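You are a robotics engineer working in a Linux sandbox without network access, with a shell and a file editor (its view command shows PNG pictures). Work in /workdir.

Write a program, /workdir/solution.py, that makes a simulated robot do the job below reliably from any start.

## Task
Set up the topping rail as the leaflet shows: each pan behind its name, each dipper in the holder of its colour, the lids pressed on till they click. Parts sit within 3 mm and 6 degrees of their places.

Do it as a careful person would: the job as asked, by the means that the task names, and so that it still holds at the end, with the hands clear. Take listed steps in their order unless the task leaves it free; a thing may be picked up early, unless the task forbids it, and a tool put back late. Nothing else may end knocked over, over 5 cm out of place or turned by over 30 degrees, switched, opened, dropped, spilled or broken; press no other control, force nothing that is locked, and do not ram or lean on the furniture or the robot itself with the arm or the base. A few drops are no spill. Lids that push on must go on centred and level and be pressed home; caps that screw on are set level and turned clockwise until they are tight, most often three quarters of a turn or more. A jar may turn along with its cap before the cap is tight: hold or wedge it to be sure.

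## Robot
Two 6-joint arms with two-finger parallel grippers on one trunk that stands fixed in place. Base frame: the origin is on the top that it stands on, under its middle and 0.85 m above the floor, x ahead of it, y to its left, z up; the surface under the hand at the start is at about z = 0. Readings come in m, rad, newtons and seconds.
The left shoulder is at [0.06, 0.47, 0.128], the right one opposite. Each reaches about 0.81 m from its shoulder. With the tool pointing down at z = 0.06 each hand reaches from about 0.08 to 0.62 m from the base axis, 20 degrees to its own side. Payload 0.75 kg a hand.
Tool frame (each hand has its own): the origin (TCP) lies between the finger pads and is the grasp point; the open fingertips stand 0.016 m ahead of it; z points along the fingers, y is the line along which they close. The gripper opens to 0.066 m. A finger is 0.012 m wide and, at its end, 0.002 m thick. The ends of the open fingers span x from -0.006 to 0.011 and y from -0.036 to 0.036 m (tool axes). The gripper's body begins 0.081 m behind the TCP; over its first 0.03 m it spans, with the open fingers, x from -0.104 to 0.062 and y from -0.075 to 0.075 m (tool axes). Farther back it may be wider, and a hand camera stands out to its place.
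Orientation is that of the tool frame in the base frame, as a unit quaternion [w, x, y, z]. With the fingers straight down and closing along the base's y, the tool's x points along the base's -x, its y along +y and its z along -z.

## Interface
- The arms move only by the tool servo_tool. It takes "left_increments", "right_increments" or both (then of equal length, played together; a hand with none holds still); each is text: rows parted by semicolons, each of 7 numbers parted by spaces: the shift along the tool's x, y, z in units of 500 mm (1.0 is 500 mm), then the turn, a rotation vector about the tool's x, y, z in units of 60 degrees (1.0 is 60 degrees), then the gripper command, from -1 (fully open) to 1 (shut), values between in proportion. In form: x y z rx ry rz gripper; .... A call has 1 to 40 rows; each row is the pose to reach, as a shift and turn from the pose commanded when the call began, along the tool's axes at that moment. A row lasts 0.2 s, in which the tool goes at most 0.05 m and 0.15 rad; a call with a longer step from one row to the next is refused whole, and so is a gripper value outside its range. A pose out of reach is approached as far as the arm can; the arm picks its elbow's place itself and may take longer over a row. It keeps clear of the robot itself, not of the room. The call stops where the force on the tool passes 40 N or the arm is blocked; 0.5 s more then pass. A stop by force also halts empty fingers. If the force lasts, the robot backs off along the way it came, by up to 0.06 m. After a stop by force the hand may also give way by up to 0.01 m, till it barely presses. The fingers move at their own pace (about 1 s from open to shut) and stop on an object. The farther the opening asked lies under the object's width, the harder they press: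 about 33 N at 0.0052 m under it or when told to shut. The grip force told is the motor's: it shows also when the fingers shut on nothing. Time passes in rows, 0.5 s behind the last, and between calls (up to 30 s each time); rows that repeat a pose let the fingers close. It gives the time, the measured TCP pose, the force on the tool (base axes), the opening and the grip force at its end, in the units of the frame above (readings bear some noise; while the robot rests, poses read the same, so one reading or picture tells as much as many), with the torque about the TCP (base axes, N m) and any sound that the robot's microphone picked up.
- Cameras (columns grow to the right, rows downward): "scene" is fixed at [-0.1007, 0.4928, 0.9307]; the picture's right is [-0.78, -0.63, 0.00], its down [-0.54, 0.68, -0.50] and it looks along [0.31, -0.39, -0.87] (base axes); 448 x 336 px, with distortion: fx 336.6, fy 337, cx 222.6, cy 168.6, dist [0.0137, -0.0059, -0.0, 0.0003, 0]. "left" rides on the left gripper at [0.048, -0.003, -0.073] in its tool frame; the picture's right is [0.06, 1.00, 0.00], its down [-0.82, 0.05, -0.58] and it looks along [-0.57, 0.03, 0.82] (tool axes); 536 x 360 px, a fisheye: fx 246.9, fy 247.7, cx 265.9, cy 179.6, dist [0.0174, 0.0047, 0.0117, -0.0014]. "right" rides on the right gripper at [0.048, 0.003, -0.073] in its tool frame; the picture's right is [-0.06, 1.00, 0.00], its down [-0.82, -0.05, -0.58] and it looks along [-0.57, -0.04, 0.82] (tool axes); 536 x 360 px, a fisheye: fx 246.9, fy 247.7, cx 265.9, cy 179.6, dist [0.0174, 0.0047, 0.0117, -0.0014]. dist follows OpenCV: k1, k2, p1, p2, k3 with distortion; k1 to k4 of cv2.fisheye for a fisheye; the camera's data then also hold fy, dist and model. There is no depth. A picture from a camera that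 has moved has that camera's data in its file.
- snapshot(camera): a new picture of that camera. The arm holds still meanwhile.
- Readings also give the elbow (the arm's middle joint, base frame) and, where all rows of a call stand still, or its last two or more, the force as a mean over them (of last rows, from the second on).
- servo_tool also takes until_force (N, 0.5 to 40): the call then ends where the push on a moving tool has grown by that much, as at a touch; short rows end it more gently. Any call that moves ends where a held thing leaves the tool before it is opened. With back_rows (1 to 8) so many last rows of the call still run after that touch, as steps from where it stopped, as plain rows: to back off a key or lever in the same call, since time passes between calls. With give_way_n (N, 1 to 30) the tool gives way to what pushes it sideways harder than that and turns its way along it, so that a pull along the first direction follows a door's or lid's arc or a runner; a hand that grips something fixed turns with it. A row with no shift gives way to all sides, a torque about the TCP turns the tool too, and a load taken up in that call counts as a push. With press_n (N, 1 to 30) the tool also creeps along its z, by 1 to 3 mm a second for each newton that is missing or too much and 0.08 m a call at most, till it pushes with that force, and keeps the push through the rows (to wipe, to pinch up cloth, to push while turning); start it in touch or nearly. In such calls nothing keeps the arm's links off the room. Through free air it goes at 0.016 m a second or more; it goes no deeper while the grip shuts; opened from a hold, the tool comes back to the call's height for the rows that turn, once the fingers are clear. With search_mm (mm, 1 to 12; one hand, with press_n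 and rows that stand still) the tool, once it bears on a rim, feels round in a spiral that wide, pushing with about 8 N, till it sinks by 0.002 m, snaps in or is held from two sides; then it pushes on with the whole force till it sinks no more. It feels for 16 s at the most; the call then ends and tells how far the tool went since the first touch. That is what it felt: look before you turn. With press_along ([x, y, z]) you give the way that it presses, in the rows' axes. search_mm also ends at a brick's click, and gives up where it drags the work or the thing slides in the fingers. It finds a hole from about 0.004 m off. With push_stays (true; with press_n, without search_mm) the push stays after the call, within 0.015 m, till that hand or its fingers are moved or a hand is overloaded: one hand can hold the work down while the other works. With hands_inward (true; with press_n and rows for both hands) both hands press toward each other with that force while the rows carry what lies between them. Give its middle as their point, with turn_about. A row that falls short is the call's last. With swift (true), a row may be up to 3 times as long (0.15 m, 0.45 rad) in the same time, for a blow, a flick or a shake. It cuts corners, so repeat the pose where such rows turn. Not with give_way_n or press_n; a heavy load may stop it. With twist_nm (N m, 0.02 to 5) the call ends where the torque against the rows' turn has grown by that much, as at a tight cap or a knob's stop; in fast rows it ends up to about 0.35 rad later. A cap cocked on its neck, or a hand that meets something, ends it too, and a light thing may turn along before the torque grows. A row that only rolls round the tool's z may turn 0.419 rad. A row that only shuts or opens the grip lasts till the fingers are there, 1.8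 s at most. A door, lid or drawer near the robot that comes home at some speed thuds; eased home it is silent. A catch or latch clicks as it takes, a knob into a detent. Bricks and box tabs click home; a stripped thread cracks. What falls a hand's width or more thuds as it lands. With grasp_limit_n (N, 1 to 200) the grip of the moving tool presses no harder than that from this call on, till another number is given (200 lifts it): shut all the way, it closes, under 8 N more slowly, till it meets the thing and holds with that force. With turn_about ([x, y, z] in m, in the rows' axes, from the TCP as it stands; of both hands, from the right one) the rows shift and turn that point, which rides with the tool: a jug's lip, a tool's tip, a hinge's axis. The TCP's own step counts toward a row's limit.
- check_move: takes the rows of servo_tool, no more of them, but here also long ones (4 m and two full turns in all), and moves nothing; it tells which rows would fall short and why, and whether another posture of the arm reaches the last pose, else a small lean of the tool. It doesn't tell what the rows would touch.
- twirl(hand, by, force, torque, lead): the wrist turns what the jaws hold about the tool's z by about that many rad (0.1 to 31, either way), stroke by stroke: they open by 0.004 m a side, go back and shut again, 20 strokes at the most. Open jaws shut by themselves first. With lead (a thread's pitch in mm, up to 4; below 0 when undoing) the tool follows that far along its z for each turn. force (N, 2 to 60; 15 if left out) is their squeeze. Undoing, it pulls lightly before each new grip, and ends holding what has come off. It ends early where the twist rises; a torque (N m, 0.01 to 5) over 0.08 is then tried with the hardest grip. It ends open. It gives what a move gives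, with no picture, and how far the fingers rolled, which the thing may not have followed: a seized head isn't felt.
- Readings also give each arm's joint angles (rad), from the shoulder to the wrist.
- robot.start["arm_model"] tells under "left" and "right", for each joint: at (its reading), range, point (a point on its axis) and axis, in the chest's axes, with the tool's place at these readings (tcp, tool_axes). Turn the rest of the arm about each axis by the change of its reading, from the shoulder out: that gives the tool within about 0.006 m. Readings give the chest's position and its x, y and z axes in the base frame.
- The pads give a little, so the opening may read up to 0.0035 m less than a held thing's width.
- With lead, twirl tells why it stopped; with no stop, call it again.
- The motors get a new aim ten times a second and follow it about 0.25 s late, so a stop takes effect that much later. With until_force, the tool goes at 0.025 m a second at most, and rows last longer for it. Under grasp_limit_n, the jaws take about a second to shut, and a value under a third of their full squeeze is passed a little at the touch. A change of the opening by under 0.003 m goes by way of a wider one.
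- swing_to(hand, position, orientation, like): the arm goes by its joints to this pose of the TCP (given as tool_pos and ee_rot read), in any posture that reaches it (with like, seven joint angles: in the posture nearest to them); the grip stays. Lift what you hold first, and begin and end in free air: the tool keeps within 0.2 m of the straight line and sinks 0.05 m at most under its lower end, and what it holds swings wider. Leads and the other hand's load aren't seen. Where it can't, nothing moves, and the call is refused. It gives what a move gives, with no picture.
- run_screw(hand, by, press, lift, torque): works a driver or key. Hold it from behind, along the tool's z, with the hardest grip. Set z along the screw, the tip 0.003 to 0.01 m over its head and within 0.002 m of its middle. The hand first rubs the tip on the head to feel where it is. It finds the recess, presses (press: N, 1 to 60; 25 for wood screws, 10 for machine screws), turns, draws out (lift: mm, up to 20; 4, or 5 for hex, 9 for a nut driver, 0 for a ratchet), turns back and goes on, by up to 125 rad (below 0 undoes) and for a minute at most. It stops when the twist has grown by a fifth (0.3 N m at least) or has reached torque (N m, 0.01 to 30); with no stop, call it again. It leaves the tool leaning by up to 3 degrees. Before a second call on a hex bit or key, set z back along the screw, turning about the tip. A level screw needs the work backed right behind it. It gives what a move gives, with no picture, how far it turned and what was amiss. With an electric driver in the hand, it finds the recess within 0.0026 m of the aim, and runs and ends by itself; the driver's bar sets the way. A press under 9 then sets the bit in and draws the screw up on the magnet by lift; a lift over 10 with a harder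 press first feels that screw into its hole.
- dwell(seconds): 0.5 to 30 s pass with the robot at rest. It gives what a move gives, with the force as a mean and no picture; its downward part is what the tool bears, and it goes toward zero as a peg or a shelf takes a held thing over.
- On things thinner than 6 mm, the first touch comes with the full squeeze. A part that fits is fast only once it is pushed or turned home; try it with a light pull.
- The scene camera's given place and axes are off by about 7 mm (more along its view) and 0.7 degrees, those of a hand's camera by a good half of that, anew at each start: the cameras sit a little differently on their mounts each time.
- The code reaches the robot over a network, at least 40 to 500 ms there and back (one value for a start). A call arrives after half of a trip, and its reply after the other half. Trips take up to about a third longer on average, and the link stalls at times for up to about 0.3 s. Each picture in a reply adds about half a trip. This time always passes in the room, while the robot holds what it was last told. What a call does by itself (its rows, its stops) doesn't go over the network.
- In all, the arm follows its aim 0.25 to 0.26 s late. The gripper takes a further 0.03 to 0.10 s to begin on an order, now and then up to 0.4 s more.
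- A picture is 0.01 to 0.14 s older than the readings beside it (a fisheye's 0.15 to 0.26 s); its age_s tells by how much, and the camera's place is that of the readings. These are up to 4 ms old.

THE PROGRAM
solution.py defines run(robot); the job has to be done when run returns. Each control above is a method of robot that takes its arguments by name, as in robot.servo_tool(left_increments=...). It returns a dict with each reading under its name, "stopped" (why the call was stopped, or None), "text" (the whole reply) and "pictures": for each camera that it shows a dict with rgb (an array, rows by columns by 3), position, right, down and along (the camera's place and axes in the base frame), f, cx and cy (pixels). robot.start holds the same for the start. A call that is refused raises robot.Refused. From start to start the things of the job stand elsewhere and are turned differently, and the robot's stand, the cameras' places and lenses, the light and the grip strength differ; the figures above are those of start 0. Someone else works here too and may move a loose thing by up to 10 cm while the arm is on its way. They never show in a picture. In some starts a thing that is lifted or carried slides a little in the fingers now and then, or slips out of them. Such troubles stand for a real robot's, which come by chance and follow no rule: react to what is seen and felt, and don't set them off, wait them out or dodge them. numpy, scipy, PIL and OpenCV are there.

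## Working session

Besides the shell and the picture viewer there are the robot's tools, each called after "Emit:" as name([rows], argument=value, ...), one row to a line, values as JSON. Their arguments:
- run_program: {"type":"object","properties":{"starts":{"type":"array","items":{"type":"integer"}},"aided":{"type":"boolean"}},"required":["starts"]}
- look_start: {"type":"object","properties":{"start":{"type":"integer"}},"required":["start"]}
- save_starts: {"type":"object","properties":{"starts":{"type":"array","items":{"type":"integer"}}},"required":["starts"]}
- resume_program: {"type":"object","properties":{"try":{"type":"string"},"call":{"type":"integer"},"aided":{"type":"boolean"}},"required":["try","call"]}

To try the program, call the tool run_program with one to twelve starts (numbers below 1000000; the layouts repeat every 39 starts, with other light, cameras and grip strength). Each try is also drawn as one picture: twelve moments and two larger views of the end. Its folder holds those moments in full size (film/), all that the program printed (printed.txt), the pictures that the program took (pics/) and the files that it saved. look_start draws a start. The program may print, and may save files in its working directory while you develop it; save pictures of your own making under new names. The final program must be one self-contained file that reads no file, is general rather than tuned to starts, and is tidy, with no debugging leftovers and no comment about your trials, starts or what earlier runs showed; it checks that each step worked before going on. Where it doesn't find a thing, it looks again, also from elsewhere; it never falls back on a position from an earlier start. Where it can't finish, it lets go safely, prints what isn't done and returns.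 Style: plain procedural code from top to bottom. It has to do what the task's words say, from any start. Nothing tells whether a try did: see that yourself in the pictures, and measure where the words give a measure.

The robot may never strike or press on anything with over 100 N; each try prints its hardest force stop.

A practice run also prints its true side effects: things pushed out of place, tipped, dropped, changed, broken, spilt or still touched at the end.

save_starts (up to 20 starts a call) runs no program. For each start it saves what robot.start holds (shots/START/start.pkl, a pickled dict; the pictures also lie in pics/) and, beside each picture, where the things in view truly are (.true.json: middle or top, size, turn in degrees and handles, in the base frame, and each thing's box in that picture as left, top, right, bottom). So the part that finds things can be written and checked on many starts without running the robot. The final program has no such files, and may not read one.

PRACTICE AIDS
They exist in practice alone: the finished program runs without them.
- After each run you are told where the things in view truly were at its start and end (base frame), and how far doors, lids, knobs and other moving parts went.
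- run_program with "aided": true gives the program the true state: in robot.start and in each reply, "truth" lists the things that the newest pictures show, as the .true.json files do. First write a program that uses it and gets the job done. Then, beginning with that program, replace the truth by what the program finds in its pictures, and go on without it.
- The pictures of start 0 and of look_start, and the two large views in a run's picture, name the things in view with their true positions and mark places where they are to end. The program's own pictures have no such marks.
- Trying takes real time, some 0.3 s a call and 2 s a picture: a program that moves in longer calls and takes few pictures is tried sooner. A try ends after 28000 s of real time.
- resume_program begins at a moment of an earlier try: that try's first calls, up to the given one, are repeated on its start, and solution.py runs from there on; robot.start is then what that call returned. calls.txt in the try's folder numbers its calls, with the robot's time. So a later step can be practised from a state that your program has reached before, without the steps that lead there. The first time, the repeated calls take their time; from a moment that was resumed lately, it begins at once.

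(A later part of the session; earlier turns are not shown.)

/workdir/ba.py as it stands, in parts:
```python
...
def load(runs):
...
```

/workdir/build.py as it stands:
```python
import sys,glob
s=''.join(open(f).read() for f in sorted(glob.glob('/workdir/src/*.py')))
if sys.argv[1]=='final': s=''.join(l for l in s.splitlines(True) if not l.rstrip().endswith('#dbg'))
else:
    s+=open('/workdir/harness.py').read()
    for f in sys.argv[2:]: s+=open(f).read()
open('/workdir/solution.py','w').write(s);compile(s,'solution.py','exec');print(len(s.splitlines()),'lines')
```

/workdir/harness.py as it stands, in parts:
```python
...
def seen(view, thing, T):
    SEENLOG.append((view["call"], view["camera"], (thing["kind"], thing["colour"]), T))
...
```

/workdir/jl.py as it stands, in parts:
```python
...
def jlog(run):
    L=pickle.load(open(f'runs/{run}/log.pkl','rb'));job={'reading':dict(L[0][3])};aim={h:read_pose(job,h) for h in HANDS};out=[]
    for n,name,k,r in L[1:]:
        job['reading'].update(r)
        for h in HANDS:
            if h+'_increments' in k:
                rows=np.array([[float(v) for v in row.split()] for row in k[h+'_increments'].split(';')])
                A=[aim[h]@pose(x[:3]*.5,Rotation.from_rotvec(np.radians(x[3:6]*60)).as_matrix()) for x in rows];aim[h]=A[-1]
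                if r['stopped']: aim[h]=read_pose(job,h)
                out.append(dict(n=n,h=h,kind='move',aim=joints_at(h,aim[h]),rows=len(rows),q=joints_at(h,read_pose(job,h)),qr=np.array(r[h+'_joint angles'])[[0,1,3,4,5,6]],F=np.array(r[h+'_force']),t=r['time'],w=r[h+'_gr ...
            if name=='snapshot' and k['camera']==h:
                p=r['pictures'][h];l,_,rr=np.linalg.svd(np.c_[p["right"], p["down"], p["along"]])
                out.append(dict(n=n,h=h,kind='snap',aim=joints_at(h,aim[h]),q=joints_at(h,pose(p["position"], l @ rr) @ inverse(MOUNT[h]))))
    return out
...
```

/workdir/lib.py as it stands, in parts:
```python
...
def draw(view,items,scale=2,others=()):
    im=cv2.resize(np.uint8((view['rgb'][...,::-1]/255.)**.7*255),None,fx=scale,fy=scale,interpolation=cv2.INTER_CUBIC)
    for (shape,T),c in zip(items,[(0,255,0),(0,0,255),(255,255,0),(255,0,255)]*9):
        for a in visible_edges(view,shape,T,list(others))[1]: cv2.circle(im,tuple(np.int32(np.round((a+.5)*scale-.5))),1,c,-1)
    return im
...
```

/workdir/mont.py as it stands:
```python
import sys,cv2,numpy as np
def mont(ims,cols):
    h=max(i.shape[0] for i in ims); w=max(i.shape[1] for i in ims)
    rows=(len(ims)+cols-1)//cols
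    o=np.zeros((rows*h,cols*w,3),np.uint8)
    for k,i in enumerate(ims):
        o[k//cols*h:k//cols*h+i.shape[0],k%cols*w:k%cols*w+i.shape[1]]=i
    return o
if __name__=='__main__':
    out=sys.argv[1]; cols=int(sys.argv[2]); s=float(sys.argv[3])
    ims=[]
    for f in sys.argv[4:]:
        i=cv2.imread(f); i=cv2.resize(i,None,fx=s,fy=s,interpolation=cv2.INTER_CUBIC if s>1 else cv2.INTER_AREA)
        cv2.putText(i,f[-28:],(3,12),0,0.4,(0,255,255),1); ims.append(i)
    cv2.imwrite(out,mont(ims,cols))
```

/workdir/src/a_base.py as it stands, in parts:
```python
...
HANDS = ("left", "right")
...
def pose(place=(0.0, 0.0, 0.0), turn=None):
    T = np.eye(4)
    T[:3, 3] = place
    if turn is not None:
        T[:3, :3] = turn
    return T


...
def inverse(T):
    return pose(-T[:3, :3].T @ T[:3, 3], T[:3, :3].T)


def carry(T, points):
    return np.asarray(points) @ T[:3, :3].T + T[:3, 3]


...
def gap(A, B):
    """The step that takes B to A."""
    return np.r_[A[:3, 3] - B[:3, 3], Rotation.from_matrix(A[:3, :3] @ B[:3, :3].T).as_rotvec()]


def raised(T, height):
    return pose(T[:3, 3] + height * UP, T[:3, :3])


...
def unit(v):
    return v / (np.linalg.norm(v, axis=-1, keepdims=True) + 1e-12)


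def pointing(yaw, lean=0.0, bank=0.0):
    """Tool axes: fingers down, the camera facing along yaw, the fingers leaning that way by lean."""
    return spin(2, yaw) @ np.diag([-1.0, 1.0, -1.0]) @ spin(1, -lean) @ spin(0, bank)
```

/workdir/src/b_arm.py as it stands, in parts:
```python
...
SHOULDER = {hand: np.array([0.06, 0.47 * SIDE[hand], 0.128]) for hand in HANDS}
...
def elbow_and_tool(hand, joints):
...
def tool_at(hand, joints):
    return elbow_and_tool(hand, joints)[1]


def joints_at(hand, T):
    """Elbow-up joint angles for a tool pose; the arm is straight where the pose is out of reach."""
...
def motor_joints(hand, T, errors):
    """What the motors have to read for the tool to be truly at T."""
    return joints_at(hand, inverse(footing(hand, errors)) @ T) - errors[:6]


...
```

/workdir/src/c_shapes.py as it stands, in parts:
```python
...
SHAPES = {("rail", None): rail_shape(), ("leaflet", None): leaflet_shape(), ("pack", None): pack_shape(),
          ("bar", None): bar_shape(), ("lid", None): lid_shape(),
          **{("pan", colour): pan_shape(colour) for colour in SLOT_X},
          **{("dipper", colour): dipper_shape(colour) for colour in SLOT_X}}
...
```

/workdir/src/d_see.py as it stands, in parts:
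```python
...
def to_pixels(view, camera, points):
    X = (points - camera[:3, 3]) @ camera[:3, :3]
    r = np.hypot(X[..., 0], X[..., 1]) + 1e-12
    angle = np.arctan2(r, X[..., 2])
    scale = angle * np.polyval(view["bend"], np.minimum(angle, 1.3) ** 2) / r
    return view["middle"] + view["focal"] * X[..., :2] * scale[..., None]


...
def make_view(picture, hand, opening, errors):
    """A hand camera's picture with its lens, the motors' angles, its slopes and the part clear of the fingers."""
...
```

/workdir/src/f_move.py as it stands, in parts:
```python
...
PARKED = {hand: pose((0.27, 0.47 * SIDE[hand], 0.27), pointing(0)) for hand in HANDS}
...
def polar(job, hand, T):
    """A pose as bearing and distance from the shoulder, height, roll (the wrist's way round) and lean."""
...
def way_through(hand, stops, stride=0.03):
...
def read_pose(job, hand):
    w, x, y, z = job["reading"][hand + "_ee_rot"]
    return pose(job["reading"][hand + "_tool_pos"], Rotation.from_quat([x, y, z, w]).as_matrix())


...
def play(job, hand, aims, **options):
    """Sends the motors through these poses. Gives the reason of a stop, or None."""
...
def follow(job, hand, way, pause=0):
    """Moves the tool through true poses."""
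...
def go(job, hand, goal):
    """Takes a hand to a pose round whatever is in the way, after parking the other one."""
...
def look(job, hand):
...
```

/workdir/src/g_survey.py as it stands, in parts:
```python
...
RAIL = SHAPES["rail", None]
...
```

Emit:
resume_program(try="011_start4", call=360)

```text
start 4: the program ran to its end; ended at 664 s after 47 calls; force stops 1, the hardest at 40 N; side effects: tr pan2 is still touched; picture: runs/012_start4/film.png
truly, at the start (base frame, m): topping rail middle [0.341, 0.039, 0.043], turned -89.0 degrees; tapioca pan middle [0.399, 0.304, 0.033], turned -87.0 degrees; dipper middle [0.29, -0.187, 0.064], turned -87.0 degrees; mango jelly pan middle [0.242, 0.442, 0.033], turned -91.0 degrees; dipper middle [0.352, -0.184, 0.064], turned -87.0 degrees; red bean pan middle [0.397, 0.434, 0.033], turned -88.0 degrees; dipper middle [0.228, -0.19, 0.064], turned -87.0 degrees; ice pack middle [0.284, 0.307, 0.017], turned -89.0 degrees; support bar middle [0.291, -0.278, 0.013], turned -110.0 degrees; ice pack middle [0.142, 0.111, 0.011], turned 112.0 degrees; support bar middle [0.158, -0.101, 0.007], turned 2.0 degrees; pan lid middle [0.438, -0.233, 0.02], turned -87.0 degrees; pan lid middle [0.444, -0.355, 0.02], turned -87.0 degrees; pan lid middle [0.287, -0.371, 0.02], turned -87.0 degrees; right topping tray middle [0.353, -0.287, 0.005], turned -87.0 degrees; left topping tray middle [0.318, 0.373, 0.005], turned -89.0 degrees
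truly, at the end (base frame, m): topping rail middle [0.341, 0.039, 0.043], turned -89.0 degrees; tapioca pan middle [0.367, 0.13, 0.062], turned 91.0 degrees; dipper middle [0.29, -0.187, 0.064], turned -87.0 degrees; mango jelly pan middle [0.369, 0.039, 0.062], turned 91.0 degrees; dipper middle [0.352, -0.184, 0.064], turned -87.0 degrees; red bean pan middle [0.37, -0.049, 0.149], turned -88.0 degrees; dipper middle [0.228, -0.19, 0.064], turned -87.0 degrees; ice pack middle [0.369, 0.101, 0.017], turned -88.0 degrees; support bar middle [0.291, -0.278, 0.013], turned -110.0 degrees; ice pack middle [0.37, -0.025, 0.017], turned -89.0 degrees; support bar middle [0.368, 0.086, 0.078], turned 91.0 degrees; pan lid middle [0.438, -0.233, 0.02], turned -87.0 degrees; pan lid middle [0.444, -0.355, 0.02], turned -87.0 degrees; pan lid middle [0.287, -0.371, 0.02], turned -87.0 degrees; right topping tray middle [0.353, -0.287, 0.005], turned -87.0 degrees; topping rail leaflet middle [0.636, 0.109, 0.133], turned -87.0 degrees
truly, parts that move: middle bench drawer slides from 0 (shut) to 340 (open) mm: 0 at the start, 0 to 0 on the way, 0 at the end
^^^^^^^^^^^^^^^^^^^^^^^^^^^^^^^^^
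  File "solution.py", line 1391, in trials
    go(job,hand,T);q=motor_joints(hand,T,job["errors"][hand])
    ~~^^^^^^^^^^^^
  File "solution.py", line 787, in go
    raise Trouble(f"no free way for the {hand} hand")
<run_path>.Trouble: no free way for the left hand
```

```bash
cd /workdir; python3 jl.py 012_start4 361 420 | cut -c1-7,62-150
```

```text
[  1.1 
361 mov339.2 -283.4 343.9 151.8  13.9 -363.8] pull [-13.1   4.4   6.6  32.8 -19.0 -21.2] [-10.0 
362 mov -13.4  -6.9   6.2   1.2  -6.2] pull [-14.6 -11.5  22.5  39.8 -21.3 -16.4] [  2.7  -5.0  
363 mov  25.9 -16.7   2.8  12.0  -1.6] pull [-14.2 -43.7  27.3  40.6 -28.4 -17.8] [ 12.2 -21.6  
364 mov  20.3  -9.6  -3.5   7.2   2.6] pull [-17.8 -38.1  20.2  46.9 -23.6 -22.1] [ 11.3 -21.8  
365 sna  20.2  -8.0  -5.4   4.4   5.2] pull [-20.5 -38.0  18.7  48.8 -20.9 -24.7] 
366 mov  22.3  -8.3  -0.2   3.8  -1.4] pull [-14.8 -40.1  18.9  43.6 -20.3 -18.0] [ 11.1 -22.1  
367 mov  27.1 -14.7   3.2   8.9  -2.7] pull [-13.6 -44.9  25.3  40.2 -25.3 -16.8] [ 12.6 -22.7  
368 sna  25.2 -11.8   3.4   6.9   0.8] pull [-15.4 -42.9  22.5  40.0 -23.4 -20.2] 
369 mov  19.8  -2.4  -2.4   0.8  -0.5] pull [-15.7 -37.6  13.0  45.8 -17.2 -19.0] [ 12.0 -23.0  
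370 mov  23.7  -9.0   1.3   7.3  -2.1] pull [-12.7 -41.5  19.6  42.1 -23.8 -17.3] [ 13.0 -22.0  
371 sna  20.9  -3.6   3.0   2.8  -1.3] pull [-14.4 -38.7  14.2  40.4 -19.3 -18.2] 
372 mov  20.3  -6.9  -3.3   4.6   1.8] pull [-17.4 -38.1  17.5  46.6 -21.0 -21.3] [ 11.9 -23.2  
373 mov  24.5 -11.8   2.0   4.7  -3.8] pull [-15.5 -42.3  22.5  41.4 -21.2 -15.7] [ 12.2 -22.9  
374 sna  22.4  -6.3   0.4   0.2  -2.8] pull [-18.3 -40.2  17.0  43.0 -16.7 -16.7] 
375 mov  22.4  -9.7  -2.8   3.7  -2.3] pull [-16.2 -40.2  20.3  46.2 -20.1 -17.1] [ 12.1 -22.5  
376 mov  20.7  -5.1  -4.0  -1.7   1.8] pull [-16.4 -38.5  15.7  47.3 -14.7 -21.3] [ 12.0 -22.7  
377 sna  19.1   1.2  -3.6  -8.2   3.7] pull [-19.1 -36.9   9.4  47.0  -8.3 -23.2] 
378 mov  21.5  -5.1  -1.1  -2.3  -1.7] pull [-14.9 -39.3  15.8  44.5 -14.1 -17.8] [ 12.2 -22.6  
379 mov  24.5 -12.9  -3.8   2.7   0.5] pull [-16.0 -42.3  23.5  47.2 -19.1 -20.0] [ 12.6 -21.1  
380 sna  21.8  -5.9  -4.3  -3.2   1.8] pull [-18.5 -39.6  16.6  47.7 -13.2 -21.3] 
381 mov  22.9  -9.4   0.6   4.6  -6.7] pull [-15.3 -40.7  20.0  42.8 -21.1 -12.8] [ 12.1 -23.8  
382 mov  26.6 -11.7  -1.9   5.2  -0.4] pull [-15.4 -44.4  22.3  45.3 -21.6 -19.0] [  8.8 -16.7  
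383 sna  24.5  -6.6  -0.9   0.4  -0.9] pull [-17.6 -42.2  17.2  44.3 -16.9 -18.5] 
384 mov  25.1 -14.0   3.3   6.6  -7.9] pull [-12.9 -42.8  24.6  40.1 -23.0 -11.6] [ 12.1 -22.7  
385 mov  28.0 -17.3  -0.8   6.6  -0.2] pull [-16.9 -45.8  27.9  44.2 -23.1 -19.2] [ 12.9 -23.9  
386 sna  26.6 -14.1  -2.5   3.8   2.8] pull [-19.7 -44.3  24.7  45.9 -20.3 -22.2] 
387 mov  20.5  -4.5   3.1   1.6  -7.3] pull [-14.0 -38.2  15.2  40.3 -18.1 -12.1] [ 12.3 -21.9  
388 mov  22.3 -11.0  -0.5   6.4  -1.9] pull [-16.7 -40.1  21.6  43.9 -22.9 -17.5] [ 11.7 -22.1  
389 sna  21.9  -7.7   0.3   2.5  -0.7] pull [-18.9 -39.7  18.3  43.1 -19.0 -18.7] 
390 mov7  21.3  -6.2   5.5   3.7  -4.4] pull [-11.4 -39.1  16.8  37.9 -20.2 -15.1] [ 11.7 -23.1 
391 mov6  22.7  -7.5   4.7   3.4  -2.1] pull [-13.6 -40.5  18.2  38.7 -19.9 -17.3] [ 12.3 -22.9 
392 sna  21.0  -1.9   3.1  -2.1   0.3] pull [-16.4 -38.8  12.5  40.3 -14.4 -19.7] 
393 mov0  22.7  -8.3   4.5   2.5  -4.4] pull [-14.1 -40.4  19.0  38.9 -18.9 -15.0] [ 11.3 -21.8 
394 mov8  24.0 -11.1   2.2   8.0   1.6] pull [-14.9 -41.8  21.8  41.2 -24.5 -21.0] [ 12.4 -23.5 
395 sna  22.6  -8.1  -0.0   4.9   4.7] pull [-18.2 -40.3  18.8  43.4 -21.3 -24.1] 
396 mov2  24.5 -10.5   3.0   5.2  -4.1] pull [-14.0 -42.3  21.1  40.4 -21.6 -15.3] [ 11.5 -21.4 
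397 mov9  23.7  -7.9   0.2   1.9  -2.9] pull [-15.0 -41.5  18.6  43.2 -18.4 -16.5] [ 11.6 -22.5 
398 sna  21.3  -2.7  -0.5  -3.5  -0.4] pull [-17.0 -39.1  13.3  43.9 -13.0 -19.0] 
399 mov8   2.7   2.1   6.1   1.4  -4.5] pull [-12.4 -20.4   8.5  37.3 -17.8 -14.9] [ -5.7  10.8 
400 mov0   9.8  -2.3   2.0   1.5  -1.7] pull [-13.1 -27.6  12.9  41.4 -18.0 -17.7] [ -1.9   2.7 
401 sna   8.0   2.2   1.2  -2.5   0.2] pull [-16.0 -25.7   8.4  42.2 -13.9 -19.6] 
402 mov2   6.4  -2.2   3.2  -1.3  -4.5] pull [-12.0 -24.2  12.9  40.2 -15.2 -14.9] [  7.5 -11.8 
403 mov3   5.9   1.1   5.8   3.9  -5.5] pull [ -9.8 -23.7   9.5  37.6 -20.4 -13.9] [ -4.1   7.5 
404 sna   4.5   5.5   3.6  -0.8  -2.4] pull [-12.8 -22.3   5.2  39.8 -15.6 -17.0] 
405 mov1   4.8   3.2   3.6  -1.6  -2.8] pull [-14.0 -22.6   7.4  39.8 -14.9 -16.6] [ -0.8   1.4 
406 mov2   0.9  -2.8   0.2   2.9  -2.0] pull [-11.9 -18.7  13.4  43.2 -19.4 -17.4] [ -7.5  13.3 
407 sna   0.0   0.0   0.0   0.0   0.0] pull [-14.1 -17.8  10.7  43.4 -16.5 -19.4] 
```

```bash
cd /workdir; cat > x1.py <<'E'
RESUME=("011_start4",360)
def resumed(job,place):
    out=[]
    def trials(hand,T,tag):
        follow(job,hand,way_through(hand,[polar(job,hand,job["goal"][hand]),polar(job,hand,T)]));q=motor_joints(hand,T,job["errors"][hand])
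        d=motor_joints(hand,raised(T,.012),job["errors"][hand])-q
        d=np.where(d<0,-1,1)*np.maximum(abs(d),[.014,.05,.035,.016,.025,.016])
        for name,prof in (("fast",[1,1,0]),("mid",[1,1,.66,.33,0,0]),("ease",[1,1,.7,.45,.27,.14,.05,0,0]),("big",[2,2,1.5,1,.6,.3,.1,0,0]),("dither",[.6,.6,-.5,-.5,.4,.4,-.32,-.32,.24,.24,-.16,-.16,.08,.08,0,0])):
            for k in range(6):
                play(job,hand,[tool_at(hand,q+a*d) for a in prof])
                r=joints_at(hand,read_pose(job,hand));v=look(job,hand)
                out.append((tag,name,hand,q,d,r,v["joints"],job["reading"][hand+"_force"]))
    try:
        hand="left";thing=job["held"][hand]
        go(job,hand,raised(job["rail"]["pose"]@place@inverse(thing["in_hand"]),.08))
        trials(hand,raised(job["rail"]["pose"]@place@inverse(thing["in_hand"]),.08),"far")
        go(job,"right",PARKED["right"]);job["goal"]["left"]=PARKED["left"]
        trials("right",pose((.36,-.3,.27),pointing(1.)),"right")
    finally: pickle.dump(out,open("x.pkl","wb"))
E
python3 build.py dev x1.py
```

```text
1405 lines
```

Emit:
resume_program(try="011_start4", call=360)

```text
start 4: the program ran to its end; ended at 756 s after 125 calls; force stops 0; side effects: tr pan2 is still touched; picture: runs/013_start4/film.png
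truly, at the start (base frame, m): topping rail middle [0.341, 0.039, 0.043], turned -89.0 degrees; tapioca pan middle [0.399, 0.304, 0.033], turned -87.0 degrees; dipper middle [0.29, -0.187, 0.064], turned -87.0 degrees; mango jelly pan middle [0.242, 0.442, 0.033], turned -91.0 degrees; dipper middle [0.352, -0.184, 0.064], turned -87.0 degrees; red bean pan middle [0.397, 0.434, 0.033], turned -88.0 degrees; dipper middle [0.228, -0.19, 0.064], turned -87.0 degrees; ice pack middle [0.284, 0.307, 0.017], turned -89.0 degrees; support bar middle [0.291, -0.278, 0.013], turned -110.0 degrees; ice pack middle [0.142, 0.111, 0.011], turned 112.0 degrees; support bar middle [0.158, -0.101, 0.007], turned 2.0 degrees; pan lid middle [0.438, -0.233, 0.02], turned -87.0 degrees; pan lid middle [0.444, -0.355, 0.02], turned -87.0 degrees; pan lid middle [0.287, -0.371, 0.02], turned -87.0 degrees; right topping tray middle [0.353, -0.287, 0.005], turned -87.0 degrees; left topping tray middle [0.318, 0.373, 0.005], turned -89.0 degrees
truly, at the end (base frame, m): topping rail middle [0.341, 0.039, 0.043], turned -89.0 degrees; tapioca pan middle [0.367, 0.13, 0.062], turned 91.0 degrees; dipper middle [0.29, -0.187, 0.064], turned -87.0 degrees; mango jelly pan middle [0.369, 0.039, 0.062], turned 91.0 degrees; dipper middle [0.352, -0.184, 0.064], turned -87.0 degrees; red bean pan middle [0.369, -0.05, 0.128], turned -89.0 degrees; dipper middle [0.228, -0.19, 0.064], turned -87.0 degrees; ice pack middle [0.369, 0.101, 0.017], turned -88.0 degrees; support bar middle [0.291, -0.278, 0.013], turned -110.0 degrees; ice pack middle [0.37, -0.025, 0.017], turned -89.0 degrees; support bar middle [0.368, 0.086, 0.078], turned 91.0 degrees; pan lid middle [0.438, -0.233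, 0.02], turned -87.0 degrees; pan lid middle [0.444, -0.355, 0.02], turned -87.0 degrees; pan lid middle [0.287, -0.371, 0.02], turned -87.0 degrees; right topping tray middle [0.353, -0.287, 0.005], turned -87.0 degrees; topping rail leaflet middle [0.636, 0.109, 0.133], turned -87.0 degrees
```

```bash
cd /workdir; cat > t.py <<'E'
from lib import *
np.set_printoptions(precision=1,formatter={'float':lambda v:'%5.1f'%v},linewidth=200)
O=pickle.load(open(sys.argv[1],'rb'))
for key in dict.fromkeys((o[0],o[1]) for o in O):
    R=[o for o in O if (o[0],o[1])==key];h=R[0][2];T=tool_at(h,R[0][3])
    E=np.array([o[3]-o[6] for o in R])*1e3;G=np.array([gap(tool_at(h,o[6]),T) for o in R])*1e3;D=np.array([gap(tool_at(h,o[6]),tool_at(h,o[5])) for o in R])*1e3
    print(key,'pull',E.mean(0),'sd',E.std(0),'cart',G.mean(0)[:3],'sd',G.std(0),'snap-read',D.mean(0)[:3],D.std(0)[:3])
print(O[0][4]*1e3)
E
python3 t.py runs/013_start4/x.pkl
```

```text
('far', 'fast') pull [ -4.6 -30.0  -5.7   6.6   1.9  -5.7] sd [  2.3   2.1   4.3   3.7   2.6   2.8] cart [ -1.2  -0.8 -19.5] sd [  0.8   0.6   0.6   2.3   2.2   1.0] snap-read [ -1.3  -0.4  -0.1] [  0.2   0.2   0.2]
('far', 'mid') pull [ -5.3 -33.7   0.6   8.0  -2.4  -6.4] sd [  1.4   1.8   3.4   3.4   3.8   2.4] cart [ -1.1  -1.3 -19.6] sd [  0.4   0.2   0.3   2.0   2.4   1.5] snap-read [ -1.4  -0.4  -0.4] [  0.1   0.1   0.2]
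('far', 'ease') pull [ -6.6 -34.0   1.0   8.9  -4.3 -10.2] sd [  0.9   1.5   2.0   0.9   1.6   1.9] cart [ -1.8  -1.4 -19.8] sd [  0.5   0.3   0.4   1.1   0.4   1.1] snap-read [ -1.3  -0.6  -0.3] [  0.1   0.2   0.1]
('far', 'big') pull [ -4.6 -35.0   3.0   6.6  -6.5  -6.2] sd [  1.0   2.2   4.7   2.7   4.2   2.7] cart [ -1.1  -1.1 -19.8] sd [  0.3   0.3   0.4   2.3   1.2   1.6] snap-read [ -1.3  -0.6  -0.4] [  0.2   0.1   0.1]
('far', 'dither') pull [ -2.1 -16.4  -7.6   4.0  -3.4  -4.3] sd [  1.3   2.4   4.4   1.2   4.0   1.3] cart [ -1.2   1.1 -12.7] sd [  0.7   0.5   0.9   2.5   1.6   1.4] snap-read [ -1.4  -0.6  -0.4] [  0.2   0.2   0.2]
('right', 'fast') pull [  1.5 -17.6   6.3  -1.8  -3.7   3.0] sd [  1.0   2.1   3.1   1.9   1.8   2.3] cart [  2.4   1.2  -4.3] sd [  0.4   0.3   0.2   1.3   1.5   1.6] snap-read [  0.9   0.3  -0.1] [  0.2   0.2   0.1]
('right', 'mid') pull [  1.5 -17.5   5.4  -1.5  -2.6   1.5] sd [  2.7   1.5   1.6   3.6   1.3   2.1] cart [  2.5   1.2  -4.5] sd [  0.5   0.4   0.3   3.0   2.1   1.2] snap-read [  0.7   0.5   0.1] [  0.1   0.1   0.1]
('right', 'ease') pull [  0.5 -17.5   6.1  -0.2  -3.6  -1.3] sd [  1.5   2.6   3.2   1.3   3.1   1.4] cart [  2.4   1.2  -4.3] sd [  0.3   0.4   0.4   1.0   2.7   2.5] snap-read [  0.7   0.6   0.0] [  0.2   0.2   0.2]
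('right', 'big') pull [  1.2 -18.9   7.5  -2.1  -6.0   1.0] sd [  1.6   1.6   2.2   1.4   1.8   2.2] cart [  2.3   1.3  -4.4] sd [  0.2   0.3   0.2   1.4   1.3   1.8] snap-read [  0.8   0.4   0.0] [  0.1   0.1   0.3]
('right', 'dither') pull [ -2.0  -4.3  -4.6   2.8   2.2   3.7] sd [  0.9   1.8   0.9   1.3   1.7   1.3] cart [  0.2   0.3  -2.9] sd [  0.5   0.5   0.5   1.3   2.0   0.9] snap-read [  0.8   0.5   0.1] [  0.2   0.1   0.1]
[ 14.0  50.0 -40.2 -16.0  39.6  16.0]
```

```bash
cd /workdir; cat > t.py <<'E'
from jl import *
import matplotlib
E
python3 -c "import matplotlib" 2>&1; cat > fr.py <<'E'
from jl import *
np.set_printoptions(precision=1,formatter={'float':lambda v:'%5.1f'%v},linewidth=200)
def rows(run):
    O=jlog(run);L={n:r for n,_,_,r in pickle.load(open(f'runs/{run}/log.pkl','rb'))};out=[]
    for h in HANDS:
        H=[o for o in O if o['h']==h]
        for a,o,s in zip(H,H[1:],H[2:]):
            if o['kind']!='move' or s['kind']!='snap' or L[o['n']]['stopped']: continue
            A=[a['aim']]+o['aims'];A=[x for x in A if abs(x-A[-1]).max()>1e-4]
            if not A: continue
            d=o['aim']-A[-1];f=L[o['n']][h+'_finger_force'];w=o['w']
            load=0 if f<10 else 'pack' if w>.045 else 'pan' if w<.0115 and tool_at(h,o['q'])[2,3]<.25 and h=='left' else 'x'
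            e,T=elbow_and_tool(h,s['q']);wr=carry(T,[0,0,-.12]);r=lambda p:np.linalg.norm((p-SHOULDER[h])[:2])
            out.append((o['n'],h,load,d,s['q']-a['q'],o['aim']-s['q'],r(wr),(wr-e)[:2]@unit((wr-SHOULDER[h])[:2])))
    return out
if __name__=='__main__':
  R=[r for run in sys.argv[1:] for r in rows(run)]
  for j in range(6):
    for sg in (1,-1):
        for h in HANDS:
            S=[r for r in R if r[1]==h and sg*r[3][j]>.008 and sg*r[4][j]>.01]
            if j in(1,2):
                print(j,sg,h,' '.join('%.2f%s:%.0f'%(r[5+j],'' if r[2]==0 else r[2][-1],r[5][j]*1e3) for r in sorted(S,key=lambda r:r[5+j])))
            else: v=np.array([r[5][j]*1e3 for r in S]);print(j,sg,h,len(v),'%.1f %.1f'%(v.mean(),v.std()))
E
python3 fr.py 011_start4
```

```text
Traceback (most recent call last):
  File "<string>", line 1, in <module>
    import matplotlib
ModuleNotFoundError: No module named 'matplotlib'
0 1 left 6 -5.8 1.7
0 1 right 8 -1.0 4.3
0 -1 left 5 -0.2 5.0
0 -1 right 7 1.8 4.3
1 1 left 0.24:2 0.24:4 0.28:-0 0.31:11 0.33:8 0.46:2 0.49:3 0.51:-7 0.51:-2 0.51:5 0.55:4
1 1 right 0.33:7 0.33:13 0.39:3 0.44:3 0.45:6 0.47:-2 0.48x:4 0.49:-1 0.51:-4 0.52x:6 0.53x:-15 0.53:-7 0.54:-1 0.58x:-7 0.58x:-5 0.58:-0 0.61x:-18 0.61x:-14 0.61x:-27 0.61x:-7
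1 -1 left 0.24k:-3 0.24n:-18 0.26:-6 0.28n:-24 0.28:-12 0.33n:-15 0.40:-14 0.41:-12 0.42:-16 0.45:-13 0.54n:-26 0.54n:-35 0.55x:-32
1 -1 right 0.23x:-10 0.24:-5 0.29:-15 0.33x:-17 0.34x:-19 0.42:-25 0.43x:-28 0.44x:-29 0.45:-18 0.49:-21 0.49:-26 0.54k:-33
2 1 left 0.22:3 0.25:-1 0.25:-0 0.27:-4 0.28:6 0.28:7 0.28:1 0.28k:5 0.30n:-4 0.31:4 0.31n:-2 0.31:8 0.32:-4 0.32n:-6 0.33:-1
2 1 right 0.27:1 0.28:7 0.28:2 0.28:-1 0.29:8 0.30:-1 0.30:10 0.30:21 0.31:16 0.32:9 0.32:11 0.32x:10
2 -1 left 0.24n:-13 0.26n:-22 0.27k:-19 0.27:-8 0.28:1 0.28n:-21 0.28:18 0.29:-7 0.30:-12 0.30:-11 0.31:-7 0.31:5 0.31:-9 0.31x:-2 0.33:-9 0.34:-18
2 -1 right 0.25x:-4 0.25x:-12 0.27:-12 0.28x:-5 0.29:6 0.29:-9 0.29:3 0.29x:-13 0.29:5 0.30x:19 0.30x:-6 0.30x:1 0.30:-6 0.30x:-25 0.30x:-16 0.31:11 0.31k:-6 0.31x:-15 0.32:-8 0.32:-4 0.32x:-23 0.32x:-2 0.33:2 0.33:-5 0.33x:38 0.33x:9 0.33:-18 0.33x:21 0.34:-2 0.34x:-6 0.34x:-11 0.34x:-14 0.34x:23
3 1 left 6 -0.4 8.5
3 1 right 7 4.6 7.5
3 -1 left 8 -0.4 6.3
3 -1 right 14 1.3 7.0
4 1 left 17 3.2 6.1
4 1 right 25 0.2 7.9
4 -1 left 16 0.3 6.6
4 -1 right 12 -5.7 5.3
5 1 left 17 1.7 5.6
5 1 right 14 7.8 5.7
5 -1 left 8 -1.2 8.6
5 -1 right 15 -1.1 3.5
```

```bash
cd /workdir; cat > show.py <<'E'
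from lib import *
def load(run):
    L={n:(name,k,r) for n,name,k,r in pickle.load(open(f'runs/{run}/log.pkl','rb'))};S=pickle.load(open(f'runs/{run}/seen.pkl','rb'));ST=pickle.load(open(f'runs/{run}/states.pkl','rb'))
    return L,S,ST
def state(ST,n=None):
    ks=[k for k in ST if k!='trays'];k=max([k for k in ks if n is None or k<=n] or [min(ks)]);job,extra=pickle.loads(ST[k][1])
    for t in job['things']: t['shape']=SHAPES[t['kind'],t['colour']]
    return job
def view_of(run,L,n,errors):
    h=L[n][1]['camera'];p=dict(L[n][2]['pictures'][h]);p['rgb']=cv2.imread(f'runs/{run}/pics/{n:03d}_{h}.png')[...,::-1].copy()
    w=[L[m][2][h+'_grip_width'] for m in L if m<n and h+'_grip_width' in L[m][2]][-1]
    return dict(make_view(p,h,w,errors[h]),call=n)
def crop(im,v,items,scale,size):
    c=to_pixels(v,v['camera'],carry(items[-1][1],items[-1][0]['hull']).mean(0))*scale
    x=int(np.clip(c[0]-size[0]/2,0,im.shape[1]-size[0]));y=int(np.clip(c[1]-size[1]/2,0,im.shape[0]-size[1]));return im[y:y+size[1],x:x+size[0]]
if __name__=='__main__':
    run=sys.argv[1];L,S,ST=load(run);job=state(ST);ims=[];sc=float(sys.argv[2])
    for n in map(int,sys.argv[3:]):
        v=view_of(run,L,abs(n),job['errors']);items=sorted([(SHAPES[k],T) for c,_,k,T in S if c==n],key=lambda i:i[0] is not RAIL)
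        im=draw(v,items,sc)
        if sc>1.6: im=crop(im,v,items,sc,(600,450)) if items else im[:450,int(268*sc)-300:int(268*sc)+300]
        im=im.copy();cv2.putText(im,str(n),(3,14),0,.5,(0,255,255),1);ims.append(im)
    cv2.imwrite('v/a.png',mont(ims,min(len(ims),3 if sc>1.6 or sc<=1.1 else 2)))
E
python3 show.py 011_start4 2 243 246 219 487 429 391
```

```text
[ WARN:0@0.271] global loadsave.cpp:275 findDecoder imread_('runs/011_start4/pics/243_right.png'): can't open/read file: check file path/integrity
Traceback (most recent call last):
  File "/workdir/show.py", line 19, in <module>
    v=view_of(run,L,abs(n),job['errors']);items=sorted([(SHAPES[k],T) for c,_,k,T in S if c==n],key=lambda i:i[0] is not RAIL)
  File "/workdir/show.py", line 10, in view_of
    h=L[n][1]['camera'];p=dict(L[n][2]['pictures'][h]);p['rgb']=cv2.imread(f'runs/{run}/pics/{n:03d}_{h}.png')[...,::-1].copy()
                                                                ~~~~~~~~~~~~~~~~~~~~~~~~~~~~~~~~~~~~~~~~~~~~~~^^^^^^^^^^
TypeError: 'NoneType' object is not subscriptable
```

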